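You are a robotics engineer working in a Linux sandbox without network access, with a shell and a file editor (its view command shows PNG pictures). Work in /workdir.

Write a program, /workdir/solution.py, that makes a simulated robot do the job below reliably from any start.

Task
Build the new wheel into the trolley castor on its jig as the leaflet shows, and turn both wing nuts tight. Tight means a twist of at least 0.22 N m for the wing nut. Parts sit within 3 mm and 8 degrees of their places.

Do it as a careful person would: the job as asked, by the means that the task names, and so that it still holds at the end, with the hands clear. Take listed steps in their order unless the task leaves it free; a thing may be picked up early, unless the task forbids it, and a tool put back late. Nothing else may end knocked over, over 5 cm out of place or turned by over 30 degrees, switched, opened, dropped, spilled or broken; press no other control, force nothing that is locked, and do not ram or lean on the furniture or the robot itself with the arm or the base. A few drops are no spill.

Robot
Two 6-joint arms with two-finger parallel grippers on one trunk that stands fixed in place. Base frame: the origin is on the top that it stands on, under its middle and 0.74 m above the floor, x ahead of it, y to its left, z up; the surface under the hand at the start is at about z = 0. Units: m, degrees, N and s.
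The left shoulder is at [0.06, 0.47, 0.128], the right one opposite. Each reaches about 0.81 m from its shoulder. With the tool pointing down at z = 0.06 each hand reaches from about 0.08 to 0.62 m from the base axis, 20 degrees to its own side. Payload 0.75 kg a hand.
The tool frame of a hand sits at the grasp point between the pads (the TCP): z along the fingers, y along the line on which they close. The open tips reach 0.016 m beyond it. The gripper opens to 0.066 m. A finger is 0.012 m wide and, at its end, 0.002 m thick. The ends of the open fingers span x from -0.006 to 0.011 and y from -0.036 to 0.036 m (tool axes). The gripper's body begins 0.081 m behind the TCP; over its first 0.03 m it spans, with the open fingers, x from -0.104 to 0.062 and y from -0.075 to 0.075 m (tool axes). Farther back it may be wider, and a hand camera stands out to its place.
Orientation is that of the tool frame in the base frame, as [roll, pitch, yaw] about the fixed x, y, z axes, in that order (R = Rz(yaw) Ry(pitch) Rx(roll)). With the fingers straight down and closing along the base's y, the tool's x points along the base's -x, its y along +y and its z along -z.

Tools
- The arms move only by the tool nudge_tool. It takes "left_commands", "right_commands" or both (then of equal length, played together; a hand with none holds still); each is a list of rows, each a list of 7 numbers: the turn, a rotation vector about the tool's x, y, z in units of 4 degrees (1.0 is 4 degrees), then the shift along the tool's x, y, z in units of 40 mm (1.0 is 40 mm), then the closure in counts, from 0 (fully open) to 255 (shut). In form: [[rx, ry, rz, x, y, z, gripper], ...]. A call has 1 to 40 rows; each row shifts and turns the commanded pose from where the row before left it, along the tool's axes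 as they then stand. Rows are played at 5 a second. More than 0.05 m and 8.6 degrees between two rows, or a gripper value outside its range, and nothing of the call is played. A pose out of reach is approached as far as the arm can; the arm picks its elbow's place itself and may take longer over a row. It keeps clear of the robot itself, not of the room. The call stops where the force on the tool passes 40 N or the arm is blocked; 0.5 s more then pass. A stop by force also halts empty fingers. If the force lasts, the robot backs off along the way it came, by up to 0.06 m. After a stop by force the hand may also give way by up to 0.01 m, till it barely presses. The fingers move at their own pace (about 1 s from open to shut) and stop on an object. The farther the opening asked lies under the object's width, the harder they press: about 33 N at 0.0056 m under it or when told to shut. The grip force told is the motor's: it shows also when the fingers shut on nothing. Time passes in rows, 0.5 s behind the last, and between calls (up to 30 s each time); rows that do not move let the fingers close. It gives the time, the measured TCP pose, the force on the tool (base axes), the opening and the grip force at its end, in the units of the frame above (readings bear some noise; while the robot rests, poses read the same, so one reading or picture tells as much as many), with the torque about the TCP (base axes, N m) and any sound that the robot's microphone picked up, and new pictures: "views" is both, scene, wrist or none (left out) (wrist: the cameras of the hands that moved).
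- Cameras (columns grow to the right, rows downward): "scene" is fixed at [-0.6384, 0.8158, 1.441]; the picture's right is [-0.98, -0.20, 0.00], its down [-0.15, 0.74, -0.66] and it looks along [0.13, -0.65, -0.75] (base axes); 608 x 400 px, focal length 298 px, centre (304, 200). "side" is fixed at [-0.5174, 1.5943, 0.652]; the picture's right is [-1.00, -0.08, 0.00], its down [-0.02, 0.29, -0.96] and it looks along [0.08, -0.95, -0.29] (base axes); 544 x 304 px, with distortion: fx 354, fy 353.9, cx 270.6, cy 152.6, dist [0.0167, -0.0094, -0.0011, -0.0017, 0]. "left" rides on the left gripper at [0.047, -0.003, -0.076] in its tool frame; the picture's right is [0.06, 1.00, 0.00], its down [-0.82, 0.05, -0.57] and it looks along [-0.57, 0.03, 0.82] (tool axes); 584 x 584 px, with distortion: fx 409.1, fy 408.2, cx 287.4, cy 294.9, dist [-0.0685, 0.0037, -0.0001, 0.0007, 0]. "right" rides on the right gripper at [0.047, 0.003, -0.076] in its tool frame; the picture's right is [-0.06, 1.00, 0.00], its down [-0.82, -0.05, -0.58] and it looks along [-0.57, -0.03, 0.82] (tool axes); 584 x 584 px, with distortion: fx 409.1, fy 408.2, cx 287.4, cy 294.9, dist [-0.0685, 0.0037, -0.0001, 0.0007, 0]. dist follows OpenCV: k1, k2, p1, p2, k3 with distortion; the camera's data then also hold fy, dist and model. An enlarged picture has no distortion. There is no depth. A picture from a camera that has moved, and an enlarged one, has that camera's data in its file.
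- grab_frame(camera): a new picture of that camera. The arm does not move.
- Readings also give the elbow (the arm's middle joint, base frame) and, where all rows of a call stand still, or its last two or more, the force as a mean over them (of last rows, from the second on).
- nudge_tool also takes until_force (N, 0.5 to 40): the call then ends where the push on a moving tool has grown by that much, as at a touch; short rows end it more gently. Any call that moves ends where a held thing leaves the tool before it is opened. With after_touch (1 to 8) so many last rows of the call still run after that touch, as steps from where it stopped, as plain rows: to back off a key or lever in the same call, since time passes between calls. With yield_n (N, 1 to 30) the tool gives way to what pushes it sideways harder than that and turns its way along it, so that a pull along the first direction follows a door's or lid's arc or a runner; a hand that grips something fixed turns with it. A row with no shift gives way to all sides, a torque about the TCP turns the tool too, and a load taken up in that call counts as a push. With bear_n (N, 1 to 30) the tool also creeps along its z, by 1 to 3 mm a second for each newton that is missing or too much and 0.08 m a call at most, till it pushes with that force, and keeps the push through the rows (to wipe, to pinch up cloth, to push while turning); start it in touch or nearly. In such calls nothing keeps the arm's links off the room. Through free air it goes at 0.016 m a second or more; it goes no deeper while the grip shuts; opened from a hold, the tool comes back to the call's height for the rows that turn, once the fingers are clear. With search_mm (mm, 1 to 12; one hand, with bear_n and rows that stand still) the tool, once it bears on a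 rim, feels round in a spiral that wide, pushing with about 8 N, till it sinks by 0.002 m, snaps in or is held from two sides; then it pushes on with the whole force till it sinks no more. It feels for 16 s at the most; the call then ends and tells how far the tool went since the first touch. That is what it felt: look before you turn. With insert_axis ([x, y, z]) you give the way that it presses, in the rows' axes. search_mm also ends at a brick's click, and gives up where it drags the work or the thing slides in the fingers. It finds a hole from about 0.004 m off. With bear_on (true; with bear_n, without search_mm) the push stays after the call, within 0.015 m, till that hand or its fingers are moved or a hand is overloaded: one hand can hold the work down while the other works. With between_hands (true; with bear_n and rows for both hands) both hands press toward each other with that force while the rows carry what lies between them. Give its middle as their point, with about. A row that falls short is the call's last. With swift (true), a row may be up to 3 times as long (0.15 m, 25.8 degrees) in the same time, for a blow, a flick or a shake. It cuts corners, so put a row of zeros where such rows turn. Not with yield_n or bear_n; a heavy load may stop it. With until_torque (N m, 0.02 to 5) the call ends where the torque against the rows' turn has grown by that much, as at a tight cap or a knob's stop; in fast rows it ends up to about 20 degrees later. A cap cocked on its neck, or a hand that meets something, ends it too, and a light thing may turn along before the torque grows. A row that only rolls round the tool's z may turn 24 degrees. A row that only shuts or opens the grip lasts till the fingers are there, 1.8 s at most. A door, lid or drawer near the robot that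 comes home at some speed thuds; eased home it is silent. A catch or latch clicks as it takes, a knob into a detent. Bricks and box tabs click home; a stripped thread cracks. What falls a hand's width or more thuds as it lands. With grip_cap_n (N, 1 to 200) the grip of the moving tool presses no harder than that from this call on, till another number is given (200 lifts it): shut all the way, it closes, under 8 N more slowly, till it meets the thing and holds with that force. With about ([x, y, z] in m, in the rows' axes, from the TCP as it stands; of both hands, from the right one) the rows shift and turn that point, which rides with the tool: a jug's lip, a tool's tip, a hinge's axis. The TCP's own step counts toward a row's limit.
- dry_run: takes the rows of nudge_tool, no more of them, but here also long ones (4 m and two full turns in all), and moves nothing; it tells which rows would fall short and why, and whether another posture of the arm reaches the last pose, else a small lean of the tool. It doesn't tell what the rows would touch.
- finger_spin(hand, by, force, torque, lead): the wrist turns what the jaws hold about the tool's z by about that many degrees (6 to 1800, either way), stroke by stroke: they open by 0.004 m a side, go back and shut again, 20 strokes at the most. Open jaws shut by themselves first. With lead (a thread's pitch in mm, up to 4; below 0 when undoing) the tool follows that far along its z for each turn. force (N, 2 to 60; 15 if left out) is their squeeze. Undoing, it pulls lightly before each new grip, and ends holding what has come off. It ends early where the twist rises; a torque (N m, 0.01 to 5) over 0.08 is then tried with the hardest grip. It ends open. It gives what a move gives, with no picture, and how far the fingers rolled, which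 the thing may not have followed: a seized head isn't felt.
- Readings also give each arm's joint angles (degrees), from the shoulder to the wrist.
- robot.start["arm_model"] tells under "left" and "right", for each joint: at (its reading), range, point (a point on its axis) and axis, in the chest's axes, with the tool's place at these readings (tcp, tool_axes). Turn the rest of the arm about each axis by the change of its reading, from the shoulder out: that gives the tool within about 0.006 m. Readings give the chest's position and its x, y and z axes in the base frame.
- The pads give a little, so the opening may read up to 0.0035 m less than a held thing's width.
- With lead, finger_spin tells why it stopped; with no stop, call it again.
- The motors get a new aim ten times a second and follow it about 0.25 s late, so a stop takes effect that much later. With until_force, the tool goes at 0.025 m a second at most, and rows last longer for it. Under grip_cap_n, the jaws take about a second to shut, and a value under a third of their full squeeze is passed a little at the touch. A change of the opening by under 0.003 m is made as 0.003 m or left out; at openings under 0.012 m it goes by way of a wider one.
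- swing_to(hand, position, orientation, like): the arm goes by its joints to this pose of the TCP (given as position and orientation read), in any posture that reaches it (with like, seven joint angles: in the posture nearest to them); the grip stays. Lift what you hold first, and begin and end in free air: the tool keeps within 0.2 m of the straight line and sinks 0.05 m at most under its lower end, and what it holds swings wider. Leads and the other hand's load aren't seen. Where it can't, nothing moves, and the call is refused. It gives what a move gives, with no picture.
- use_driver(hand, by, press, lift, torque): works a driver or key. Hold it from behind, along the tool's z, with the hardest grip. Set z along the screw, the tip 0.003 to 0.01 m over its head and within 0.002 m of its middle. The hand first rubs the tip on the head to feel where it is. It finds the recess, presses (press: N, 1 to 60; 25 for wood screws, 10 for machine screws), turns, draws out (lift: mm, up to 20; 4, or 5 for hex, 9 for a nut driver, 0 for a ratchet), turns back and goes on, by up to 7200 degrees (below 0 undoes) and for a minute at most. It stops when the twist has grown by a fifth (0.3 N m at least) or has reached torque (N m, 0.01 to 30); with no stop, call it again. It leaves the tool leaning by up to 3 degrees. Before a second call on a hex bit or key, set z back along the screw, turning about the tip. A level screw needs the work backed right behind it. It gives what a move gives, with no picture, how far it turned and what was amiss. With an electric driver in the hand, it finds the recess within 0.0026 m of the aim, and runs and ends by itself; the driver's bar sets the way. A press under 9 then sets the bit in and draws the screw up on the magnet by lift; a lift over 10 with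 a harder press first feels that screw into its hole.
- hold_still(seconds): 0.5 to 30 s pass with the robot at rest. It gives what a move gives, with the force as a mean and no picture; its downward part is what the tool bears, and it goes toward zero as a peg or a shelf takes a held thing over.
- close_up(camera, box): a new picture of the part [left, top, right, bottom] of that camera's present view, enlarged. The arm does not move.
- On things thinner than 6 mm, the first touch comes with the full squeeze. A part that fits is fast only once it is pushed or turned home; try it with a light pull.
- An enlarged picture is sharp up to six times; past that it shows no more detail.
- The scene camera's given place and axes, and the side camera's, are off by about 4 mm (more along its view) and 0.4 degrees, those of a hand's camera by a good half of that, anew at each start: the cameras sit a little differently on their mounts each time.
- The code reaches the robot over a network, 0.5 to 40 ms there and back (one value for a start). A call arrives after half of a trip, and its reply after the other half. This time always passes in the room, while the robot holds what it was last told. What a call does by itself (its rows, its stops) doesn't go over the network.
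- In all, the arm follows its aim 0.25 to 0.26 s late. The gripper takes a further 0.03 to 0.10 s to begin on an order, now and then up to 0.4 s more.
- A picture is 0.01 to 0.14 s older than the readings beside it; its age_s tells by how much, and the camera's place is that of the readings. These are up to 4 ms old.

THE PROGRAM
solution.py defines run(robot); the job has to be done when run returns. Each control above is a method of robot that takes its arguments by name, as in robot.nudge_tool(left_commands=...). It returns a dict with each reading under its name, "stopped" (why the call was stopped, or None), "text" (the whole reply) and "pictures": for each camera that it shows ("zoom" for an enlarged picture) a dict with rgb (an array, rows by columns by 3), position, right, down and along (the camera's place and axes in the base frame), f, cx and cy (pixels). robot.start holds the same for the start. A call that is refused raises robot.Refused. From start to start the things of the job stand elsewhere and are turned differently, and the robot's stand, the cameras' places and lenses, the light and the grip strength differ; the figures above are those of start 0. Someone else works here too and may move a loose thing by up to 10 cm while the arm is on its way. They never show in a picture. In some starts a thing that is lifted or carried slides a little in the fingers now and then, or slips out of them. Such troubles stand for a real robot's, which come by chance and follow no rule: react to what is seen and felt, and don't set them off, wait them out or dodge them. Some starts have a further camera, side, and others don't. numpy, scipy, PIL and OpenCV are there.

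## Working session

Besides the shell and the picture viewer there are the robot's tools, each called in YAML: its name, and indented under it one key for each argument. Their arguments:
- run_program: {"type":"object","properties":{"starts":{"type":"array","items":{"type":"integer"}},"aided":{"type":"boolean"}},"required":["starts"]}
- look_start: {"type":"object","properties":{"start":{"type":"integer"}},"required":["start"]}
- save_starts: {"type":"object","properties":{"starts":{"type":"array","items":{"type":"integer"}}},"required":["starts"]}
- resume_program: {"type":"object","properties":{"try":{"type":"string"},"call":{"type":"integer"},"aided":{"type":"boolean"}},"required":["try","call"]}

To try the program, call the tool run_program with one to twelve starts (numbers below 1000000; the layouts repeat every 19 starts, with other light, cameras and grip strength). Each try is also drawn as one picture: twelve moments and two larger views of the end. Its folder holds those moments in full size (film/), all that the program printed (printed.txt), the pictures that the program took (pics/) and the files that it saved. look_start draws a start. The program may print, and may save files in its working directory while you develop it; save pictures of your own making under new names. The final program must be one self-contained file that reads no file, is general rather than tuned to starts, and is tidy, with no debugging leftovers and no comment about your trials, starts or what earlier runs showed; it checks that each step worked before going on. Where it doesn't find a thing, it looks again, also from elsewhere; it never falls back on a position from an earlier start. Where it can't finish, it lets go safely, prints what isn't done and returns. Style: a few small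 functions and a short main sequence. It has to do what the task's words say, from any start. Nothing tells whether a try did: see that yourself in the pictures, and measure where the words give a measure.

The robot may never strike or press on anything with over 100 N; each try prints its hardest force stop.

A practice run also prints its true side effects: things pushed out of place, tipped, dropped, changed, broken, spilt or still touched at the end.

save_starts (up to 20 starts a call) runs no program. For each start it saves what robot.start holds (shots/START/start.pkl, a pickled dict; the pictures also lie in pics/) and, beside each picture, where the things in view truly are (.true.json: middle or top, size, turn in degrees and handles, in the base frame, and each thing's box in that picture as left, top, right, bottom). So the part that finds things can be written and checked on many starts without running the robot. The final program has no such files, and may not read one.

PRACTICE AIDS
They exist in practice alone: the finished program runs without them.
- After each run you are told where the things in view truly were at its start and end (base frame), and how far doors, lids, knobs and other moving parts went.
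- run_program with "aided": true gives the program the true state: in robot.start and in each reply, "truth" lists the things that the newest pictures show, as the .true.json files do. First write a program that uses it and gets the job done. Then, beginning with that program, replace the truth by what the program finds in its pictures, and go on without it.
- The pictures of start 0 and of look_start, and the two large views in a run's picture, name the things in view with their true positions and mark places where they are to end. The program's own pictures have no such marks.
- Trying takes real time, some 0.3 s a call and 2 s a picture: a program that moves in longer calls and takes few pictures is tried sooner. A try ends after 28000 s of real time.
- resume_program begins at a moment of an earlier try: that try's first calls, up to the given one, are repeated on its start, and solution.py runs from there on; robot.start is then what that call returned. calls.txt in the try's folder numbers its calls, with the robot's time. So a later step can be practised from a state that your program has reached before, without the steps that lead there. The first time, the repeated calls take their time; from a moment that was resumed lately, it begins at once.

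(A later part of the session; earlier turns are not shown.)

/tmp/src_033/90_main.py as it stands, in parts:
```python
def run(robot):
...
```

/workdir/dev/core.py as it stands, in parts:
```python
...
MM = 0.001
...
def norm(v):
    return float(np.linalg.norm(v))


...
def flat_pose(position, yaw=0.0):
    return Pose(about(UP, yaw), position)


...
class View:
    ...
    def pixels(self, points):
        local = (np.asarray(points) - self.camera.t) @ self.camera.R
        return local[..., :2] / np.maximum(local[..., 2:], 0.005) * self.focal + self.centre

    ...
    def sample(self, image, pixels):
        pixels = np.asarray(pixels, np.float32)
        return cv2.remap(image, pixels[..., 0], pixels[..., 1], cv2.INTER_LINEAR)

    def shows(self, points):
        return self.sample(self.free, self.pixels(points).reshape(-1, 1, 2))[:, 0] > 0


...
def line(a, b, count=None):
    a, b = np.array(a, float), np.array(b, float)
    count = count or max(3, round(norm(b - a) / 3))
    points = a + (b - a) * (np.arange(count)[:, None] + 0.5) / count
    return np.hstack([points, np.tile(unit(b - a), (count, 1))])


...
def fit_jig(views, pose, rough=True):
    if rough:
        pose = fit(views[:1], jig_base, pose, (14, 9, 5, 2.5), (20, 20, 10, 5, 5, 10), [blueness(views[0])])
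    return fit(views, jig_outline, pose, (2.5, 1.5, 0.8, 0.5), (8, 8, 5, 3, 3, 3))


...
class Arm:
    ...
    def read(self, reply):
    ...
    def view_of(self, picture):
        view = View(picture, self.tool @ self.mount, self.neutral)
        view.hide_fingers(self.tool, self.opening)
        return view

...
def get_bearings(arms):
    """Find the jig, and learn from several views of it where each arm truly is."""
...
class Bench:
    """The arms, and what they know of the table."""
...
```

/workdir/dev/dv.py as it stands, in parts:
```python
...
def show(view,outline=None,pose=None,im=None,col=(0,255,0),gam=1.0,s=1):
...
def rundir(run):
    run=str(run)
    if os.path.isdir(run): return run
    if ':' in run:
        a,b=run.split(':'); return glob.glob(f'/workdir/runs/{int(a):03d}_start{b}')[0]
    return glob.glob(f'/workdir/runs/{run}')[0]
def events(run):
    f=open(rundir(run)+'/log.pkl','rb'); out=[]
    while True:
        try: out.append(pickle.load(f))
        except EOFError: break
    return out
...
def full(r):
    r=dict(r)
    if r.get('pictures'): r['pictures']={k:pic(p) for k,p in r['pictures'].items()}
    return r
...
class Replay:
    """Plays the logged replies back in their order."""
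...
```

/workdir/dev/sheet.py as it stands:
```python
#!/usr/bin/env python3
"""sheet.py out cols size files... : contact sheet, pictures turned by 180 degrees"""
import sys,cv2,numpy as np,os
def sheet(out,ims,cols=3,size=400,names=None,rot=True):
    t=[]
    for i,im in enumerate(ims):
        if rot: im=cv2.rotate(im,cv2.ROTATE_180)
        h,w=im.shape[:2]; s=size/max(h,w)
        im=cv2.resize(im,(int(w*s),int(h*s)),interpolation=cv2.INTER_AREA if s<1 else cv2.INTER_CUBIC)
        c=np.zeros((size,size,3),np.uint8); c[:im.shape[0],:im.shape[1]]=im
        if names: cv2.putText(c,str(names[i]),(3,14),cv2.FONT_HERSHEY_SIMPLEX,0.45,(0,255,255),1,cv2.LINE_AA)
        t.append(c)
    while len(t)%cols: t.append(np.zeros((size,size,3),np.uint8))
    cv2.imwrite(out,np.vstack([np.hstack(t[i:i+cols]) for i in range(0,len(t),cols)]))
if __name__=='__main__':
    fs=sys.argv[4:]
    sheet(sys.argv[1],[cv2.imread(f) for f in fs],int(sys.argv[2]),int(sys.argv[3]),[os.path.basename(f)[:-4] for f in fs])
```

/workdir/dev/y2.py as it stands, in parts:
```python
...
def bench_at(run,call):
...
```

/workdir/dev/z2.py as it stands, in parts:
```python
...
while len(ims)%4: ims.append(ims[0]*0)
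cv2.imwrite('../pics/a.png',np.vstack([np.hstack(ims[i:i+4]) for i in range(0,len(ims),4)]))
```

run_program:
  starts: [81,82,83,84,85,86,87,88,89,90,91,92]
  aided: true

```text
start 81: the program ran to its end; ended at 1161 s after 840 calls; force stops 0; side effects: none; picture: runs/033_start81/film.png
truly, at the start (base frame, m): castor fork middle [0.209, 0.03, 0.041], turned -138.0 degrees; thread guard middle [0.163, 0.288, 0.019], turned 95.0 degrees; thread guard middle [0.171, 0.198, 0.019], turned 95.0 degrees; ball bearing middle [0.262, 0.186, 0.02], turned 95.0 degrees; brass spacer middle [0.299, 0.178, 0.014], turned -91.0 degrees; new trolley wheel middle [0.287, -0.213, 0.027], turned 95.0 degrees; fork side plate middle [0.293, -0.333, 0.026], turned 5.0 degrees; castor leaflet middle [0.456, 0.047, 0.133], turned -89.0 degrees; hub parts board middle [0.212, 0.247, 0.01], turned -85.0 degrees; wheel board middle [0.262, -0.271, 0.01], turned -85.0 degrees
truly, at the end (base frame, m): castor fork middle [0.209, 0.03, 0.041], turned -138.0 degrees; thread guard middle [0.253, 0.071, 0.059], turned -26.0 degrees; thread guard middle [0.254, 0.071, 0.027], turned 0.0 degrees; new trolley wheel middle [0.254, 0.07, 0.043], turned 106.0 degrees; fork side plate middle [0.23, 0.049, 0.069], turned -138.0 degrees; flat washer middle [0.202, 0.023, 0.067], turned 93.0 degrees; flat washer middle [0.254, 0.071, 0.066], turned 29.0 degrees; wing nut middle [0.254, 0.07, 0.077], turned 27.0 degrees; wing nut middle [0.202, 0.023, 0.078], turned 145.0 degrees; wheel board middle [0.262, -0.271, 0.01], turned -85.0 degrees; hub parts board middle [0.211, 0.248, 0.01], turned -85.0 degrees; small bathroom cleaner bottle middle [0.188, 0.441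, -0.229], turned -175.0 degrees; small bathroom cleaner bottle middle [0.268, 0.448, -0.229], turned 5.0 degrees; castor leaflet middle [0.456, 0.047, 0.133], turned -89.0 degrees; wire basket middle [0.309, 0.451, -0.23], turned -85.0 degrees; small bathroom cleaner bottle middle [0.35, 0.455, -0.229], turned -175.0 degrees
The castor is built and both wing nuts are tight.

start 82: the program ran to its end; ended at 1276 s after 956 calls; force stops 0; side effects: none; picture: runs/033_start82/film.png
truly, at the start (base frame, m): castor fork middle [0.224, 0.156, 0.041], turned -175.0 degrees; thread guard middle [0.217, 0.362, 0.019], turned 94.0 degrees; thread guard middle [0.223, 0.272, 0.019], turned 94.0 degrees; ball bearing middle [0.305, 0.388, 0.02], turned 94.0 degrees; ball bearing middle [0.314, 0.259, 0.02], turned 94.0 degrees; brass spacer middle [0.35, 0.43, 0.007], turned -27.0 degrees; new trolley wheel middle [0.31, -0.177, 0.025], turned -5.0 degrees; fork side plate middle [0.335, -0.261, 0.026], turned 4.0 degrees; castor leaflet middle [0.504, 0.015, 0.133], turned -83.0 degrees; hub parts board middle [0.265, 0.32, 0.01], turned -86.0 degrees; wheel board middle [0.305, -0.198, 0.01], turned -86.0 degrees
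truly, at the end (base frame, m): castor fork middle [0.224, 0.156, 0.041], turned -175.0 degrees; thread guard middle [0.284, 0.161, 0.059], turned 125.0 degrees; thread guard middle [0.284, 0.162, 0.027], turned 123.0 degrees; new trolley wheel middle [0.284, 0.162, 0.043], turned 0.0 degrees; fork side plate middle [0.251, 0.159, 0.069], turned -175.0 degrees; flat washer middle [0.214, 0.156, 0.067], turned 26.0 degrees; flat washer middle [0.284, 0.162, 0.066], turned 40.0 degrees; wing nut middle [0.214, 0.155, 0.078], turned 153.0 degrees; wing nut middle [0.284, 0.162, 0.077], turned -145.0 degrees; hub parts board middle [0.264, 0.321, 0.01], turned -86.0 degrees; wheel board middle [0.305, -0.199, 0.01], turned -86.0 degrees
The castor is built and both wing nuts are tight.

start 83: the program ran to its end; ended at 1018 s after 783 calls; force stops 0; side effects: none; picture: runs/033_start83/film.png
truly, at the start (base frame, m): castor fork middle [0.283, -0.022, 0.041], turned -5.0 degrees; thread guard middle [0.255, 0.337, 0.019], turned 87.0 degrees; thread guard middle [0.251, 0.247, 0.019], turned 87.0 degrees; ball bearing middle [0.346, 0.352, 0.02], turned 87.0 degrees; ball bearing middle [0.34, 0.222, 0.02], turned 87.0 degrees; brass spacer middle [0.378, 0.333, 0.014], turned -27.0 degrees; new trolley wheel middle [0.311, -0.177, 0.027], turned 87.0 degrees; fork side plate middle [0.3, -0.296, 0.026], turned -3.0 degrees; castor leaflet middle [0.519, 0.055, 0.133], turned -92.0 degrees; wheel board middle [0.278, -0.23, 0.01], turned -93.0 degrees; hub parts board middle [0.298, 0.289, 0.01], turned -93.0 degrees; shelf divider middle [0.272, 0.182, -0.214], turned -93.0 degrees
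truly, at the end (base frame, m): castor fork middle [0.283, -0.022, 0.041], turned -5.0 degrees; thread guard middle [0.224, -0.017, 0.027], turned 114.0 degrees; thread guard middle [0.224, -0.017, 0.059], turned 116.0 degrees; ball bearing middle [0.223, -0.017, 0.033], turned 137.0 degrees; ball bearing middle [0.223, -0.017, 0.052], turned 164.0 degrees; brass spacer middle [0.223, -0.017, 0.043], turned 38.0 degrees; new trolley wheel middle [0.223, -0.017, 0.043], turned 35.0 degrees; fork side plate middle [0.255, -0.02, 0.069], turned -6.0 degrees; flat washer middle [0.293, -0.023, 0.067], turned 41.0 degrees; wing nut middle [0.293, -0.023, 0.078], turned -83.0 degrees; hub parts board middle [0.297, 0.29, 0.01], turned -93.0 degrees; wheel board middle [0.278, -0.23, 0.01], turned -93.0 degrees; shelf divider middle [0.277, 0.283, -0.214], turned -93.0 degrees; small bathroom cleaner bottle middle [0.301, 0.485, -0.229], turned 177.0 degrees
The castor is built and both wing nuts are tight.

start 84: the program ran to its end; ended at 1104 s after 891 calls; force stops 0; side effects: none; picture: runs/033_start84/film.png
truly, at the start (base frame, m): castor fork middle [0.227, 0.049, 0.041], turned -23.0 degrees; thread guard middle [0.18, 0.34, 0.019], turned 93.0 degrees; thread guard middle [0.185, 0.25, 0.019], turned 93.0 degrees; ball bearing middle [0.269, 0.365, 0.02], turned 93.0 degrees; ball bearing middle [0.276, 0.235, 0.02], turned 93.0 degrees; brass spacer middle [0.314, 0.26, 0.014], turned 134.0 degrees; new trolley wheel middle [0.29, -0.165, 0.027], turned 93.0 degrees; fork side plate middle [0.292, -0.285, 0.026], turned 3.0 degrees; wing nut middle [0.118, -0.184, 0.01], turned -173.0 degrees; castor leaflet middle [0.476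, 0.056, 0.133], turned -86.0 degrees; wheel board middle [0.263, -0.221, 0.01], turned -87.0 degrees; hub parts board middle [0.228, 0.297, 0.01], turned -87.0 degrees
truly, at the end (base frame, m): castor fork middle [0.227, 0.049, 0.041], turned -23.0 degrees; thread guard middle [0.172, 0.073, 0.059], turned 66.0 degrees; thread guard middle [0.172, 0.073, 0.027], turned 88.0 degrees; new trolley wheel middle [0.172, 0.073, 0.043], turned -170.0 degrees; fork side plate middle [0.202, 0.06, 0.069], turned -23.0 degrees; flat washer middle [0.236, 0.045, 0.067], turned 177.0 degrees; flat washer middle [0.172, 0.072, 0.066], turned -170.0 degrees; wing nut middle [0.172, 0.073, 0.077], turned -143.0 degrees; wing nut middle [0.236, 0.045, 0.078], turned -100.0 degrees; hub parts board middle [0.228, 0.298, 0.01], turned -87.0 degrees; wheel board middle [0.263, -0.221, 0.01], turned -87.0 degrees; castor leaflet middle [0.476, 0.056, 0.133], turned -86.0 degrees
The castor is built and both wing nuts are tight.

start 85: the program ran to its end; ended at 1125 s after 878 calls; force stops 0; side effects: none; picture: runs/033_start85/film.png
truly, at the start (base frame, m): castor fork middle [0.228, -0.007, 0.041], turned -86.0 degrees; thread guard middle [0.189, 0.271, 0.019], turned 95.0 degrees; thread guard middle [0.197, 0.182, 0.019], turned 95.0 degrees; ball bearing middle [0.288, 0.17, 0.02], turned 95.0 degrees; brass spacer middle [0.321, 0.23, 0.014], turned -168.0 degrees; new trolley wheel middle [0.309, -0.217, 0.027], turned 94.0 degrees; fork side plate middle [0.312, -0.337, 0.026], turned 4.0 degrees; castor leaflet middle [0.485, 0.01, 0.133], turned -89.0 degrees; wheel board middle [0.283, -0.274, 0.01], turned -86.0 degrees; hub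 parts board middle [0.238, 0.23, 0.01], turned -85.0 degrees
truly, at the end (base frame, m): castor fork middle [0.228, -0.007, 0.041], turned -86.0 degrees; thread guard middle [0.224, 0.053, 0.059], turned 25.0 degrees; thread guard middle [0.223, 0.052, 0.027], turned 56.0 degrees; ball bearing middle [0.224, 0.052, 0.052], turned 61.0 degrees; ball bearing middle [0.224, 0.052, 0.033], turned 97.0 degrees; brass spacer middle [0.224, 0.052, 0.043], turned -155.0 degrees; new trolley wheel middle [0.223, 0.052, 0.043], turned 114.0 degrees; fork side plate middle [0.227, 0.02, 0.069], turned -86.0 degrees; flat washer middle [0.228, -0.017, 0.067], turned 80.0 degrees; flat washer middle [0.224, 0.052, 0.066], turned 115.0 degrees; wing nut middle [0.229, -0.017, 0.078], turned 120.0 degrees; wing nut middle [0.224, 0.053, 0.077], turned 109.0 degrees; wheel board middle [0.283, -0.274, 0.01], turned -86.0 degrees; hub parts board middle [0.238, 0.231, 0.01], turned -85.0 degrees
The castor is built and both wing nuts are tight.

start 86: the program ran to its end; ended at 1313 s after 992 calls; force stops 0; side effects: none; picture: runs/033_start86/film.png
truly, at the start (base frame, m): castor fork middle [0.237, -0.085, 0.041], turned -177.0 degrees; thread guard middle [0.198, 0.283, 0.019], turned 97.0 degrees; thread guard middle [0.208, 0.193, 0.019], turned 97.0 degrees; ball bearing middle [0.3, 0.184, 0.02], turned 97.0 degrees; new trolley wheel middle [0.315, -0.216, 0.027], turned 94.0 degrees; fork side plate middle [0.319, -0.336, 0.026], turned 4.0 degrees; flat washer middle [0.226, -0.237, 0.017], turned 94.0 degrees; castor leaflet middle [0.502, 0.032, 0.133], turned -86.0 degrees; wheel board middle [0.289, -0.273, 0.01], turned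 -86.0 degrees; hub parts board middle [0.248, 0.243, 0.01], turned -83.0 degrees; shelf ticket middle [0.242, 0.034, -0.222], turned -86.0 degrees; small toilet gel bottle middle [0.31, -0.208, -0.171], turned -66.0 degrees; shelf ticket middle [0.247, -0.046, -0.222], turned -86.0 degrees
truly, at the end (base frame, m): castor fork middle [0.237, -0.085, 0.041], turned -177.0 degrees; thread guard middle [0.297, -0.082, 0.027], turned 106.0 degrees; thread guard middle [0.297, -0.082, 0.059], turned 70.0 degrees; ball bearing middle [0.297, -0.082, 0.052], turned 131.0 degrees; new trolley wheel middle [0.297, -0.082, 0.043], turned -9.0 degrees; fork side plate middle [0.264, -0.084, 0.069], turned -178.0 degrees; flat washer middle [0.227, -0.085, 0.067], turned -20.0 degrees; wing nut middle [0.227, -0.086, 0.078], turned 104.0 degrees; wheel board middle [0.289, -0.274, 0.01], turned -86.0 degrees; hub parts board middle [0.247, 0.244, 0.01], turned -83.0 degrees; small floor cleaner bottle middle [0.316, -0.304, -0.171], turned -11.0 degrees; small bathroom cleaner bottle middle [0.228, 0.44, -0.229], turned -176.0 degrees; small toilet gel bottle middle [0.401, -0.298, -0.171], turned 114.0 degrees; small toilet gel bottle middle [0.31, -0.208, -0.171], turned -66.0 degrees; small bathroom cleaner bottle middle [0.308, 0.445, -0.229], turned 4.0 degrees; shelf divider middle [0.228, 0.237, -0.214], turned -86.0 degrees
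The castor is built and both wing nuts are tight.

start 87: the program ran to its end; ended at 1269 s after 912 calls; force stops 0; side effects: none; picture: runs/033_start87/film.png
truly, at the start (base frame, m): castor fork middle [0.212, 0.023, 0.041], turned 1.0 degrees; thread guard middle [0.201, 0.361, 0.019], turned 85.0 degrees; thread guard middle [0.193, 0.271, 0.019], turned 85.0 degrees; new trolley wheel middle [0.218, -0.168, 0.026], turned 126.0 degrees; fork side plate middle [0.216, -0.274, 0.026], turned -5.0 degrees; castor leaflet middle [0.453, 0.058, 0.133], turned -94.0 degrees; hub parts board middle [0.242, 0.312, 0.01], turned -95.0 degrees; wheel board middle [0.197, -0.207, 0.01], turned -95.0 degrees
truly, at the end (base frame, m): castor fork middle [0.212, 0.023, 0.041], turned 1.0 degrees; thread guard middle [0.152, 0.022, 0.027], turned 54.0 degrees; thread guard middle [0.152, 0.022, 0.059], turned 102.0 degrees; new trolley wheel middle [0.152, 0.022, 0.043], turned 96.0 degrees; fork side plate middle [0.185, 0.022, 0.068], turned 1.0 degrees; flat washer middle [0.222, 0.024, 0.067], turned 44.0 degrees; flat washer middle [0.152, 0.021, 0.066], turned -39.0 degrees; wing nut middle [0.152, 0.022, 0.077], turned -44.0 degrees; wing nut middle [0.075, -0.188, 0.01], turned -89.0 degrees; hub parts board middle [0.241, 0.312, 0.01], turned -95.0 degrees; wheel board middle [0.197, -0.207, 0.01], turned -95.0 degrees; castor leaflet middle [0.453, 0.058, 0.133], turned -94.0 degrees
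Trying again: the wing nut is no longer where it was
Trying again: the right arm was stopped in row 6 (right hand): the held thing left the tool; the commanded pose is now the measured one
Trying again: the wing nut is no longer where it was
Trying again: the wing nut did not come up in the fingers
Trying again: the wing nut is no longer where it was
Trying again: the wing nut did not come up in the fingers
Trying again: the wing nut did not come up in the fingers
Trying again: the wing nut is no longer where it was
Trying again: the wing nut is no longer where it was
Trying again: the wing nut did not come up in the fingers
Trying again: the wing nut did not come up in the fingers
Trying again: the wing nut is no longer where it was
Stopped: the wing nut could not be built in. Not built in: wing nut

start 88: the program ran to its end; ended at 1292 s after 950 calls; force stops 1, the hardest at 42 N; side effects: none; picture: runs/033_start88/film.png
truly, at the start (base frame, m): castor fork middle [0.238, 0.106, 0.041], turned -170.0 degrees; thread guard middle [0.252, 0.352, 0.019], turned 87.0 degrees; thread guard middle [0.248, 0.263, 0.019], turned 87.0 degrees; ball bearing middle [0.343, 0.368, 0.02], turned 87.0 degrees; ball bearing middle [0.337, 0.238, 0.02], turned 87.0 degrees; brass spacer middle [0.308, 0.387, 0.014], turned -10.0 degrees; new trolley wheel middle [0.293, -0.171, 0.026], turned -157.0 degrees; fork side plate middle [0.3, -0.286, 0.026], turned -2.0 degrees; flat washer middle [0.22, -0.123, 0.017], turned 88.0 degrees; flat washer middle [0.218, -0.178, 0.017], turned 88.0 degrees; wing nut middle [0.177, -0.24, 0.01], turned -114.0 degrees; wing nut middle [0.137, -0.326, 0.01], turned 67.0 degrees; wheel board middle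 [0.277, -0.22, 0.01], turned -92.0 degrees; castor leaflet middle [0.51, 0.0, 0.133], turned -95.0 degrees; hub parts board middle [0.295, 0.305, 0.01], turned -93.0 degrees
truly, at the end (base frame, m): castor fork middle [0.238, 0.106, 0.041], turned -170.0 degrees; thread guard middle [0.297, 0.116, 0.059], turned 141.0 degrees; thread guard middle [0.297, 0.117, 0.027], turned 75.0 degrees; new trolley wheel middle [0.298, 0.116, 0.043], turned -70.0 degrees; fork side plate middle [0.265, 0.111, 0.069], turned -171.0 degrees; flat washer middle [0.297, 0.116, 0.066], turned 78.0 degrees; flat washer middle [0.228, 0.104, 0.067], turned -147.0 degrees; wing nut middle [0.297, 0.116, 0.077], turned -155.0 degrees; wing nut middle [0.228, 0.105, 0.078], turned -24.0 degrees; hub parts board middle [0.294, 0.306, 0.01], turned -93.0 degrees; wheel board middle [0.277, -0.221, 0.01], turned -92.0 degrees
The castor is built and both wing nuts are tight.

start 89: the program ran to its end; ended at 1149 s after 872 calls; force stops 0; side effects: none; picture: runs/033_start89/film.png
truly, at the start (base frame, m): castor fork middle [0.224, -0.002, 0.041], turned -22.0 degrees; thread guard middle [0.217, 0.308, 0.019], turned 88.0 degrees; thread guard middle [0.214, 0.218, 0.019], turned 88.0 degrees; ball bearing middle [0.303, 0.195, 0.02], turned 88.0 degrees; brass spacer middle [0.356, 0.299, 0.007], turned 87.0 degrees; new trolley wheel middle [0.297, -0.191, 0.027], turned 91.0 degrees; fork side plate middle [0.293, -0.311, 0.026], turned 1.0 degrees; castor leaflet middle [0.478, 0.061, 0.133], turned -92.0 degrees; wheel board middle [0.267, -0.247, 0.01], turned -89.0 degrees; hub parts board middle [0.26, 0.261, 0.01], turned -92.0 degrees
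truly, at the end (base frame, m): castor fork middle [0.224, -0.002, 0.041], turned -23.0 degrees; thread guard middle [0.169, 0.021, 0.027], turned 30.0 degrees; thread guard middle [0.169, 0.021, 0.059], turned 97.0 degrees; ball bearing middle [0.169, 0.021, 0.033], turned 140.0 degrees; new trolley wheel middle [0.169, 0.021, 0.043], turned 37.0 degrees; fork side plate middle [0.199, 0.009, 0.069], turned -23.0 degrees; flat washer middle [0.233, -0.005, 0.067], turned 26.0 degrees; flat washer middle [0.169, 0.022, 0.066], turned -51.0 degrees; wing nut middle [0.233, -0.006, 0.078], turned 109.0 degrees; hub parts board middle [0.26, 0.262, 0.01], turned -92.0 degrees; wheel board middle [0.267, -0.247, 0.01], turned -89.0 degrees; castor leaflet middle [0.478, 0.061, 0.133], turned -92.0 degrees
The castor is built and both wing nuts are tight.

start 90: the program ran to its end; ended at 1108 s after 832 calls; force stops 0; side effects: none; picture: runs/033_start90/film.png
truly, at the start (base frame, m): castor fork middle [0.276, -0.023, 0.041], turned -153.0 degrees; thread guard middle [0.283, 0.3, 0.019], turned 84.0 degrees; thread guard middle [0.273, 0.211, 0.019], turned 84.0 degrees; ball bearing middle [0.375, 0.31, 0.02], turned 84.0 degrees; ball bearing middle [0.36, 0.181, 0.02], turned 84.0 degrees; brass spacer middle [0.326, 0.18, 0.014], turned -83.0 degrees; new trolley wheel middle [0.306, -0.215, 0.027], turned 84.0 degrees; fork side plate middle [0.287, -0.334, 0.026], turned -6.0 degrees; flat washer middle [0.221, -0.166, 0.017], turned 84.0 degrees; flat washer middle [0.215, -0.22, 0.017], turned 84.0 degrees; castor leaflet middle [0.516, -0.017, 0.133], turned -98.0 degrees; wheel board middle [0.27, -0.267, 0.01], turned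 -96.0 degrees; hub parts board middle [0.323, 0.251, 0.01], turned -96.0 degrees
truly, at the end (base frame, m): castor fork middle [0.276, -0.023, 0.041], turned -153.0 degrees; thread guard middle [0.329, 0.004, 0.059], turned -98.0 degrees; thread guard middle [0.329, 0.004, 0.027], turned -8.0 degrees; ball bearing middle [0.329, 0.004, 0.052], turned 16.0 degrees; brass spacer middle [0.329, 0.004, 0.043], turned -71.0 degrees; new trolley wheel middle [0.329, 0.004, 0.043], turned 81.0 degrees; fork side plate middle [0.3, -0.01, 0.069], turned -153.0 degrees; flat washer middle [0.33, 0.004, 0.066], turned 76.0 degrees; flat washer middle [0.266, -0.027, 0.067], turned 112.0 degrees; wing nut middle [0.329, 0.004, 0.077], turned -168.0 degrees; wing nut middle [0.267, -0.027, 0.078], turned 98.0 degrees; wheel board middle [0.27, -0.267, 0.01], turned -96.0 degrees; hub parts board middle [0.32, 0.252, 0.01], turned -96.0 degrees; small bathroom cleaner bottle middle [0.338, 0.445, -0.229], turned 174.0 degrees
Trying again: the washer is not in the hand as it was
The castor is built and both wing nuts are tight.

start 91: the program ran to its end; ended at 1063 s after 797 calls; force stops 0; side effects: none; picture: runs/033_start91/film.png
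truly, at the start (base frame, m): castor fork middle [0.276, 0.016, 0.041], turned -59.0 degrees; thread guard middle [0.273, 0.316, 0.019], turned 85.0 degrees; thread guard middle [0.265, 0.227, 0.019], turned 85.0 degrees; ball bearing middle [0.365, 0.328, 0.02], turned 85.0 degrees; ball bearing middle [0.353, 0.198, 0.02], turned 85.0 degrees; brass spacer middle [0.326, 0.343, 0.014], turned -74.0 degrees; new trolley wheel middle [0.302, -0.196, 0.027], turned 84.0 degrees; fork side plate middle [0.286, -0.315, 0.026], turned -6.0 degrees; wing nut middle [0.189, -0.153, 0.018], turned 154.0 degrees; wheel board middle [0.267, -0.248, 0.01], turned -96.0 degrees; hub parts board middle [0.314, 0.267, 0.01], turned -95.0 degrees; castor leaflet middle [0.511, -0.029, 0.133], turned -97.0 degrees
truly, at the end (base frame, m): castor fork middle [0.276, 0.016, 0.041], turned -59.0 degrees; thread guard middle [0.246, 0.068, 0.027], turned 84.0 degrees; thread guard middle [0.246, 0.067, 0.059], turned 72.0 degrees; ball bearing middle [0.246, 0.067, 0.052], turned 99.0 degrees; new trolley wheel middle [0.246, 0.068, 0.043], turned 144.0 degrees; fork side plate middle [0.262, 0.04, 0.069], turned -59.0 degrees; flat washer middle [0.281, 0.007, 0.067], turned 131.0 degrees; flat washer middle [0.245, 0.067, 0.066], turned 71.0 degrees; wing nut middle [0.281, 0.007, 0.078], turned -76.0 degrees; wing nut middle [0.246, 0.068, 0.077], turned 30.0 degrees; wheel board middle [0.267, -0.248, 0.01], turned -96.0 degrees; hub parts board middle [0.312, 0.269, 0.01], turned -96.0 degrees
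The castor is built and both wing nuts are tight.

start 92: the program ran to its end; ended at 40 s after 17 calls; force stops 1, the hardest at 40 N; side effects: none; picture: runs/033_start92/film.png
truly, at the start (base frame, m): castor fork middle [0.267, -0.001, 0.041], turned -15.0 degrees; thread guard middle [0.229, 0.336, 0.019], turned 91.0 degrees; thread guard middle [0.23, 0.246, 0.019], turned 91.0 degrees; ball bearing middle [0.319, 0.357, 0.02], turned 91.0 degrees; ball bearing middle [0.32, 0.227, 0.02], turned 91.0 degrees; brass spacer middle [0.378, 0.298, 0.007], turned -88.0 degrees; new trolley wheel middle [0.314, -0.173, 0.027], turned 91.0 degrees; fork side plate middle [0.31, -0.293, 0.026], turned 1.0 degrees; wing nut middle [0.172, -0.224, 0.01], turned 170.0 degrees; wheel board middle [0.284, -0.228, 0.01], turned -89.0 degrees; castor leaflet middle [0.515, 0.061, 0.133], turned -89.0 degrees; hub parts board middle [0.275, 0.292, 0.01], turned -89.0 degrees
truly, at the end (base frame, m): castor fork middle [0.267, -0.001, 0.041], turned -15.0 degrees; thread guard middle [0.229, 0.336, 0.019], turned 91.0 degrees; thread guard middle [0.23, 0.246, 0.019], turned 91.0 degrees; ball bearing middle [0.319, 0.357, 0.02], turned 91.0 degrees; ball bearing middle [0.32, 0.227, 0.02], turned 91.0 degrees; brass spacer middle [0.378, 0.298, 0.007], turned -88.0 degrees; new trolley wheel middle [0.314, -0.173, 0.027], turned 91.0 degrees; fork side plate middle [0.31, -0.293, 0.026], turned 1.0 degrees; flat washer middle [0.224, -0.134, 0.017], turned 91.0 degrees; flat washer middle [0.224, -0.189, 0.017], turned 91.0 degrees; wing nut middle [0.172, -0.224, 0.01], turned 170.0 degrees; wing nut middle [0.152, -0.351, 0.01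], turned 117.0 degrees; wheel board middle [0.284, -0.228, 0.01], turned -89.0 degrees; castor leaflet middle [0.515, 0.061, 0.133], turned -89.0 degrees; carton leaflet middle [0.516, 0.049, 0.813], turned -89.0 degrees
Stopped: the left arm was stopped in row 19 (left hand): the force on the tool passed its limit at 40 N (the readings are from after the stop); the commanded pose is now the measured one. Not built in: thread guard, bearing, brass spacer, wheel, bearing, thread guard, side plate, washer, washer, wing nut, wing nut
```

```bash
cd /workdir/dev; cat ../runs/033_start92/notes.txt | cut -c1-200; python3 - <<'E'
from dv import *
ev=[e for e in events('33:92') if e[0]=='call']
for i,e in enumerate(ev):
    r=e[2]
    if e[1][0]=='nudge_tool':
        h='left' if 'left_commands' in e[1][1] else 'right'
        print(i+1,h,len(e[1][1][h+'_commands']),r[h+'_position'],r[h+'_orientation'],r[h+'_joint angles'],r[h+'_contact_force'],r['stopped'] and r['text'][:300])
    else: print(i+1,e[1][0],e[1][1])
E
grep -B12 -A3 STOPPED ../runs/033_start88/notes.txt | cut -c1-150; ls ../runs/033_start92/film ../runs/033_start92/pics | head -40
```

```text
[17 40s 83] STOPPED   why=stopped in row 19 (left hand): the force on the tool passed its limit at 40 N (the readings are from after the stop); the commanded pose is now the measured one
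1 left 15 [0.2197, 0.3977, 0.1919] [-179.5, -9.9, 179.8] [20.0, -28.7, 0.0, 124.7, 3.8, 93.2, 19.7] [3.0, -1.3, 0.8] None
2 grab_frame {'camera': 'left'}
3 right 15 [0.2205, -0.3985, 0.1895] [179.5, -9.7, 179.8] [19.7, -28.7, 0.0, 125.1, 3.8, 92.6, 19.8] [4.8, 2.2, 2.0] None
4 grab_frame {'camera': 'right'}
5 left 16 [0.2109, 0.0845, 0.2027] [179.6, -0.8, 111.5] [68.8, 11.3, 0.0, 80.3, -0.4, 89.3, 0.3] [-1.9, 5.4, -2.9] None
6 grab_frame {'camera': 'left'}
7 left 3 [0.2551, 0.0585, 0.1572] [179.7, -0.5, 114.9] [64.8, 20.1, 0.0, 76.1, -0.3, 84.3, -0.3] [-2.8, 6.0, -1.5] None
8 grab_frame {'camera': 'left'}
9 left 15 [0.243, 0.0348, 0.1554] [176.7, -5.2, 174.7] [65.9, 27.5, 0.0, 64.9, 3.0, 93.1, 60.5] [-3.0, 7.5, -3.2] None
10 grab_frame {'camera': 'left'}
11 left 14 [0.2225, 0.0558, 0.1508] [163.2, -3.3, 115.7] [75.6, 21.8, 0.0, 76.4, -15.8, 88.5, 12.1] [2.1, -9.0, 1.7] None
12 grab_frame {'camera': 'left'}
13 left 20 [0.2867, 0.0574, 0.1587] [-177.3, -7.9, 53.8] [63.6, 27.6, 0.0, 64.3, -5.8, 94.2, -62.5] [-3.2, 8.4, -2.8] None
14 grab_frame {'camera': 'left'}
15 left 1 [0.2896, 0.0623, 0.1748] [-177.6, -9.0, 52.2] [63.6, 26.8, 0.0, 62.6, -7.2, 96.7, -64.5] [1.5, -3.1, -1.5] None
16 left 40 [0.5368, 0.1959, 0.3342] [-139.9, -11.0, -122.1] [25.3, 15.0, 0.0, 59.1, 14.0, 66.8, 86.2] [-1.6, 0.6, -0.5] None
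17 left 23 [0.6011, 0.2465, 0.4037] [-174.0, -57.3, -46.2] [15.9, 18.2, 0.0, 48.9, 22.7, 59.6, 151.2] [-5.5, 1.4, -0.3] t: 39.8
left_position: [0.6011, 0.2465, 0.4037]
left_orientation: [-174.0, -57.3, -46.2]
left_contact_force: [-5.5, 1.4, -0.3]
left_wrist_torque: [-0.13, -0.15, 0.18]
left_grip_width: 0.0655
left_grip_force: 0.0
left_joint angles: [15.9, 18.2, 0.0, 48.9, 22.7, 59.6, 151.2]
left_elbow: [0.2049, 0.428
[126 188s 420] press   left=31.73 miss=[-0.08, 0.12, 0.01, -0.24, -0.04, 0.02] force=[-2.2, 1.3, 18.8]
[127 189s 424] press   left=27.35 miss=[-0.03, 0.1, -0.01, 0.06, 0.15, -0.12] force=[2.2, -1.7, 16.5]
[128 190s 428] press   left=23.67 miss=[0.14, -0.19, 0.0, 0.05, -0.04, -0.14] force=[-0.3, 0.6, 17.5]
[129 191s 433] press   left=18.98 miss=[-0.1, -0.11, 0.0, 0.04, -0.03, -0.17] force=[0.4, -0.3, 17.5]
[130 192s 438] press   left=15.69 miss=[0.08, -0.11, 0.01, 0.04, -0.11, 0.22] force=[0.7, 0.7, 17.9]
[131 194s 443] press   left=11.59 miss=[-0.16, -0.12, 0.01, 0.03, -0.11, -0.11] force=[-1.6, 1.1, 18.1]
[132 195s 447] press   left=7.49 miss=[0.02, -0.13, 0.0, 0.03, -0.01, -0.14] force=[0.3, -0.6, 16.6]
[133 196s 453] press   left=2.76 miss=[-0.09, -0.26, -0.0, -0.17, 0.12, 0.14] force=[1.2, -1.3, 18.3]
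[134 197s 459] press   left=1.27 miss=[-0.12, -0.16, -0.01, -0.07, 0.12, 0.13] force=[-1.9, 3.6, 24.0]
[135 198s 464] press   left=1.1 miss=[-0.15, -0.26, -0.01, 0.23, 0.11, 0.12] force=[-1.8, 2.6, 32.5]
[136 199s 469] press   left=1.1 miss=[-0.15, -0.26, -0.01, 0.23, 0.11, 0.12] force=[-2.9, 4.3, 32.6]
[137 200s 474] press   left=1.1 miss=[-0.15, -0.26, -0.01, 0.23, 0.11, 0.12] force=[-4.5, 7.1, 36.5]
[138 201s 478] STOPPED   why=stopped in row 2 (left hand): the force on the tool passed its limit at 42 N (the readings are from after the stop); the 
[138 201s 478] press   left=1.02 miss=[-0.07, -0.06, -0.01, 0.32, 0.1, 0.01] force=[-0.2, 1.0, 4.8]
[139 204s 483] risen   miss=[0.59, -1.23, -55.49, -0.11, -0.09, -0.03] force=[0.7, 0.2, -3.6]
[141 205s 487] tip  n014 shift=[-0.01, -0.04, -0.0] at=[305.7, 118.4, 82.0] tilt=0.0 sup=1.00/37
--
[708 942s 2395] centre   miss=[1.24, -0.54, -0.69]
[709 944s 2397] centre   miss=[1.24, -0.54, -0.69]
[710 947s 2400] centre   miss=[1.33, -0.12, -0.71]
[712 951s 2423] stroke   wrist=89.8 torque=[-0.12, -0.11, 0.04] force=[-1.4, 0.3, 0.0] miss=[2.44, 0.96, -0.54]
[714 953s 2428] centre   miss=[1.33, -0.37, -0.58]
[715 956s 2431] centre   miss=[1.94, 0.3, -0.72]
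[717 960s 2456] stroke   wrist=89.37 torque=[-0.05, -0.03, 0.06] force=[-4.3, 5.1, -0.4] miss=[2.79, 0.07, -0.49]
[719 963s 2463] centre   miss=[1.43, -0.24, -0.69]
[720 965s 2468] centre   miss=[0.65, 0.61, -0.22]
[722 979s 2576] stroke   wrist=88.89 torque=[-0.08, -0.07, 0.02] force=[-0.8, 0.8, -0.5] miss=[2.88, 1.01, -0.22]
[724 981s 2583] centre   miss=[1.08, 1.35, -0.04]
[725 983s 2587] centre   miss=[0.79, 0.58, -0.21]
[727 988s 2616] STOPPED   why=stopped in row 16 (left hand): the torque grew by the amount asked; the commanded pose is now the measured one
[728 989s 2627] tighten   wrist=-46.37 torque=[-0.05, -0.04, 0.08] force=[-0.1, -1.8, 0.0]
[729 990s 2635] tighten   wrist=-45.16 torque=[0.04, 0.1, 0.18] force=[1.1, -2.5, 1.4]
[730 991s 2646] tighten   wrist=-43.25 torque=[0.04, 0.1, 0.23] force=[1.6, -1.5, 0.8]
--
[887 1194s 3442] centre   miss=[-0.35, 1.33, -0.46]
[888 1195s 3445] centre   miss=[-1.09, 1.11, -0.44]
[889 1198s 3449] centre   miss=[-0.49, 1.87, -0.38]
[891 1208s 3536] stroke   wrist=89.29 torque=[-0.01, 0.05, 0.11] force=[-2.1, 1.0, -0.5] miss=[3.07, 1.87, -0.48]
[893 1210s 3545] centre   miss=[0.35, 1.53, -0.26]
[894 1213s 3548] centre   miss=[-0.04, 1.66, -0.29]
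[896 1222s 3642] stroke   wrist=89.52 torque=[0.11, 0.09, 0.1] force=[-2.2, 1.1, 0.2] miss=[2.73, 2.17, -0.38]
[898 1224s 3652] centre   miss=[-0.28, 1.51, -0.44]
[899 1227s 3657] centre   miss=[-0.49, 1.77, -0.18]
[901 1238s 3753] stroke   wrist=89.32 torque=[-0.04, 0.05, 0.07] force=[-3.6, 3.1, 0.4] miss=[2.95, 1.75, -0.17]
[903 1240s 3765] centre   miss=[-0.58, 1.56, -0.17]
[904 1242s 3771] centre   miss=[-0.89, 1.46, -0.18]
[906 1248s 3818] STOPPED   why=stopped in row 16 (left hand): the torque grew by the amount asked; the commanded pose is now the measured one
[907 1249s 3827] tighten   wrist=-47.22 torque=[-0.12, 0.05, 0.11] force=[-0.4, 1.1, -0.4]
[908 1250s 3839] tighten   wrist=-46.11 torque=[0.06, 0.16, 0.15] force=[-0.8, -0.8, 0.6]
[909 1251s 3852] tighten   wrist=-43.91 torque=[-0.09, -0.12, 0.11] force=[-1.4, 4.1, -1.7]
../runs/033_start92/film:
00_0s.png
01_7s.png
02_7s.png
03_12s.png
04_12s.png
05_20s.png
06_20s.png
07_27s.png
08_27s.png
09_35s.png
10_35s.png
11_40s.png

../runs/033_start92/pics:
000_left.json
000_left.png
000_right.json
000_right.png
000_scene.json
000_scene.png
000_side.json
000_side.png
002_left.json
002_left.png
005_right.json
005_right.png
007_left.json
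007_left.png
010_left.json
010_left.png
012_left.json
012_left.png
015_left.json
015_left.png
017_left.json
017_left.png
```

```bash
cd /workdir/dev; sed -n 38,52p dv.py; cat > z7.py <<'E'
from dv import *
import core
R=Replay(sys.argv[1]); b=Bench(R); ims=[]
sj,ad,jg=core.sight_jig,core.adjust,core.jig_guess
def jg2(v):
    p=jg(v); print('  rough',p and ((p.t*1e3).round(),round(p.yaw))); ims.append([v,p]); return p
def sj2(arm,guess=None,built=()):
    p=sj(arm,guess,built); print('seen',p and ((p.t*1e3).round(),round(p.yaw,1),round(p.tilt,1),round(p.support,2),p.seen)); ims[-1][1]=p; return p
def ad2(arms,s,j):
    p=ad(arms,s,j); print('  adjusted',(p.t*1e3).round(),round(p.yaw,1),np.degrees(arms[0].offsets).round(1)); return p
core.sight_jig,core.adjust,core.jig_guess=sj2,ad2,jg2
try: get_bearings(b.arms)
except Exception as e: print(repr(e))
out=[cv2.resize(show(v,p and jig_outline,p),(400,400)) for v,p in ims[-4:]]
cv2.imwrite('../pics/a.png',np.hstack(out))
E
python3 z7.py 33:92
```

```text
class Replay:
    """Plays the logged replies back in their order."""
    class Refused(Exception): pass
    def __init__(s,run,upto=None):
        s.ev=events(run); s.start=full(s.ev[0][2]); s.calls=[e for e in s.ev if e[0] in('call','refused')]; s.i=0
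    def __getattr__(s,name):
        def call(**kw):
            if s.i>=len(s.calls): raise EOFError('log ended')
            e=s.calls[s.i]; s.i+=1
            if e[1][0]!=name: raise EOFError(f'call {s.i}: log has {e[1][0]}, program asks {name}')
            if e[0]=='refused': raise s.Refused(e[2])
            return full(e[2])
        return call
def marks(ev,tag): return [e[2] for e in ev if e[0]=='mark' and e[1]==tag]
  rough (array([270.,  23.,   0.]), 164)
  rough (array([270.,  20.,   0.]), 164)
seen (array([272.,  18.,  -6.]), -17.3, 3.8, 0.97, 258)
  adjusted [272.  -5.   0.] -17.2 [ 0.  -0.2 -0.3  1.6 -2.9 -0.1]
  rough (array([274.,  -6.,   0.]), 164)
seen (array([272.,  -5.,   1.]), -17.4, 0.3, 0.87, 200)
  adjusted [274.  -7.   0.] -16.7 [-0.   0.3 -0.9  1.4 -2.8  0.5]
  rough (array([274.,  -9.,   0.]), 164)
seen (array([274.,  -7.,  -0.]), -16.4, 0.3, 0.92, 255)
  adjusted [274.  -5.   0.] -15.9 [ 0.  -0.2 -0.2  1.4 -3.1  1.2]
  rough (array([274.,  -6.,   0.]), 164)
seen (array([273.,  -4.,   1.]), 164.2, 2.0, 0.78, 169)
  adjusted [102. 145.   0.] 42.1 [ 41.6  25.1 -12.4 -26.5  44.3  52.3]
Trouble('the left arm was stopped in row 19 (left hand): the force on the tool passed its limit at 40 N (the readings are from after the stop); the commanded pose is now the measured one')
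```

View /workdir/pics/a.png

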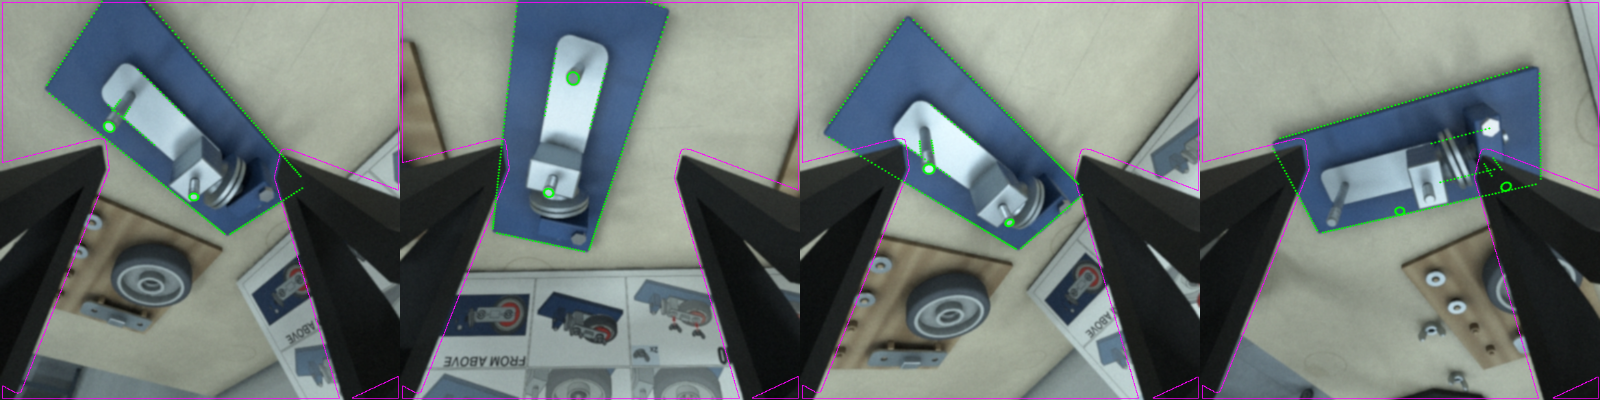

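```bash
cd /workdir/dev; cat > z8.py <<'E'
from y2 import *
import core, glob
from multiprocessing import Pool
cv2.setNumThreads(1)
FORK=np.vstack([line((-74,y,24),(-42,y,24))[:,:3] for y in (-12,-6,6,12)])*MM
def one(run):
    out=[]
    try: ck=min(int(os.path.basename(p)[6:-4]) for p in glob.glob(rundir(run)+'/state_*.pkl'))
    except ValueError: return out
    b,calls=bench_at(run,ck)
    for i in range(5,ck):
        e=calls[i]
        if e[1][0]!='grab_frame': continue
        arm=[a for a in b.arms if a.name==e[1][1]['camera']][0]; arm.read(calls[i-1][2]); v=arm.view_of(full(e[2])['pictures'][arm.name])
        row=[]
        for d in (0,180):
            g=flat_pose(b.jig.t,b.jig.yaw+d); p=fit_jig([v],g); pts=p(FORK); pts=pts[v.shows(pts)]
            row+=[p.support,p.seen,np.mean(v.sample(v.warmth,v.pixels(pts)[:,None])>-0.42) if len(pts)>8 else -1,norm(p.t-g.t)*1e3]
        out.append([int(run.split(':')[0]),int(run.split(':')[1]),i]+row)
    return out
if __name__=='__main__':
    runs=[f"{int(d[8:11])}:{d[17:]}" for d in sorted(glob.glob('../runs/03[013]_*')+glob.glob('../runs/029_*'))]
    a=np.array(sum(Pool(2).map(one,runs),[])); np.save('/tmp/z8.npy',a)
    np.set_printoptions(suppress=True,precision=2,linewidth=150); print(len(a))
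    for k,n in enumerate('sup seen steel off fsup fseen fsteel foff'.split()): print(n,np.percentile(a[:,3+k],[0,1,5,25,50,75,95,99,100]))
    print('dsup',np.percentile(a[:,3]-a[:,7],[0,1,5,50])); print('dsteel',np.percentile((a[:,5]-a[:,9])[a[:,5]>=0],[0,1,5,50]))
    print(a[a[:,3]-a[:,7]<0.03])
E
time python3 z8.py
```

```text
663
sup [0.28 0.38 0.53 0.82 0.9  0.93 0.97 0.98 1.  ]
seen [ 69.    95.1  127.   200.5  231.   244.   259.   271.76 285.  ]
steel [-1. -1.  1.  1.  1.  1.  1.  1.  1.]
off [ 0.06  0.13  0.22  0.42  0.7   1.13  3.11  6.79 15.3 ]
fsup [0.31 0.38 0.49 0.62 0.66 0.69 0.75 0.79 0.97]
fseen [ 76.    95.62 119.   155.   168.   178.   195.   216.14 229.  ]
fsteel [-1.    0.    0.02  0.09  0.25  0.57  0.93  1.    1.  ]
foff [ 0.04  0.13  0.25  0.46  0.77  1.25  2.84  4.43 15.46]
dsup [-0.16 -0.07  0.01  0.23]
dsteel [0.   0.   0.07 0.75]
[[ 29.    25.    17.     0.46 124.     1.     1.92   0.62 162.     0.25   0.94]
 [ 29.    25.    19.     0.53 142.     1.     2.73   0.61 143.     0.11   2.75]
 [ 29.    26.    34.     0.52 119.     1.     3.29   0.5  132.     0.36   3.38]
 [ 29.    32.    32.     0.47 122.     1.     1.75   0.52 122.     0.39   2.35]
 [ 29.    32.    34.     0.33  85.     1.     2.78   0.37  95.     0.14   2.93]
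 [ 29.    33.     5.     0.61 174.     1.     1.32   0.58 167.     0.16   0.86]
 [ 29.    33.     7.     0.56 155.     1.     1.52   0.55 153.     0.16   1.02]
 [ 29.    39.     5.     0.58 162.     1.     0.87   0.56 157.     0.18   0.89]
 [ 29.    42.    26.     0.46 125.     1.     2.56   0.53 146.     0.14   2.59]
 [ 29.    50.    19.     0.35  92.     1.     1.98   0.38  99.     0.07   3.  ]
 [ 29.    50.    32.     0.63 168.     1.     1.41   0.66 169.     0.2    1.32]
 [ 30.    58.     5.     0.55 149.     1.    15.3    0.55 150.     0.18  15.46]
 [ 30.    58.     7.     0.28  69.     1.    13.71   0.31  76.     0.43  13.16]
 [ 30.    62.     5.     0.61 161.     1.     3.62   0.62 161.     0.39   3.85]
 [ 30.    63.    17.     0.33  88.     1.     2.46   0.4   96.     0.3    2.72]
 [ 30.    63.    19.     0.52 138.     1.     2.85   0.6  138.     0.07   2.86]
 [ 30.    64.    26.     0.4   97.     1.     1.22   0.42 112.     0.16   1.62]
 [ 30.    64.    34.     0.59 150.     1.     0.71   0.58 155.     0.3    2.03]
 [ 30.    65.    34.     0.35  91.     1.     3.05   0.37  96.     0.16   2.84]
 [ 30.    66.    32.     0.52 131.     1.     1.52   0.52 129.     0.05   1.76]
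 [ 30.    67.     7.     0.54 129.     1.    15.17   0.54 128.     0.    14.9 ]
 [ 30.    67.     9.     0.42 110.     0.8   13.1    0.46 119.     0.36  12.42]
 [ 30.    67.    26.     0.66 177.     1.     2.19   0.71 172.     0.23   1.18]
 [ 31.    69.    17.     0.47 127.     1.     3.75   0.45 105.     0.37   3.84]
 [ 31.    69.    19.     0.69 183.     1.     2.05   0.67 148.     0.12   0.95]
 [ 31.    69.    34.     0.65 177.     1.     2.54   0.67 171.     0.25   0.98]
 [ 31.    71.     7.     0.44 107.     1.     1.46   0.43 107.     0.26   1.54]
 [ 31.    72.    34.     0.53 140.     1.     1.9    0.53 141.     0.05   2.57]
 [ 31.    73.    13.     0.75 191.     1.     0.66   0.76 164.     0.23   0.69]
 [ 31.    73.    19.     0.44 116.     1.     5.09   0.56 158.     0.89   3.73]
 [ 31.    73.    34.     0.49 122.     1.     4.67   0.49 127.     0.32   4.68]
 [ 31.    74.    34.     0.6  156.     1.     3.48   0.59 153.     0.98   4.28]
 [ 31.    77.    11.     0.58 151.     1.     1.26   0.56 114.    -1.     1.33]
 [ 33.    82.     5.     0.99 144.     1.     2.11   0.97  92.    -1.     1.2 ]
 [ 33.    82.    17.     0.42 110.     0.98   1.77   0.43 107.     0.32   3.09]
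 [ 33.    82.    19.     0.38  98.     0.98   4.9    0.44  96.     0.1    2.57]
 [ 33.    84.    17.     0.45 126.     1.     3.34   0.51 145.     0.41   3.24]
 [ 33.    84.    32.     0.43 112.     1.     5.39   0.49 116.     0.36   3.21]
 [ 33.    84.    34.     0.34  88.     1.     2.59   0.4  103.     0.16   2.32]
 [ 33.    86.    17.     0.56 136.     1.     1.09   0.53 131.     0.23   2.4 ]
 [ 33.    86.    34.     0.62 160.     1.     1.83   0.68 158.     0.23   1.26]
 [ 33.    87.    11.     0.7  181.     1.     2.15   0.7  183.     0.82   1.59]
 [ 33.    87.    26.     0.51 120.     1.     2.22   0.5  131.     0.07   2.48]
 [ 33.    88.    17.     0.43 112.     1.     3.58   0.41  97.     0.34   3.67]
 [ 33.    89.    19.     0.68 174.     1.     2.81   0.76 169.     1.     1.85]
 [ 33.    90.    11.     0.44 104.     1.     2.96   0.48 123.     0.1    2.93]
 [ 33.    91.    34.     0.55 147.     1.     1.92   0.56 149.     0.05   1.34]]
real	0m29.236s
user	0m48.696s
sys	0m2.484s
```

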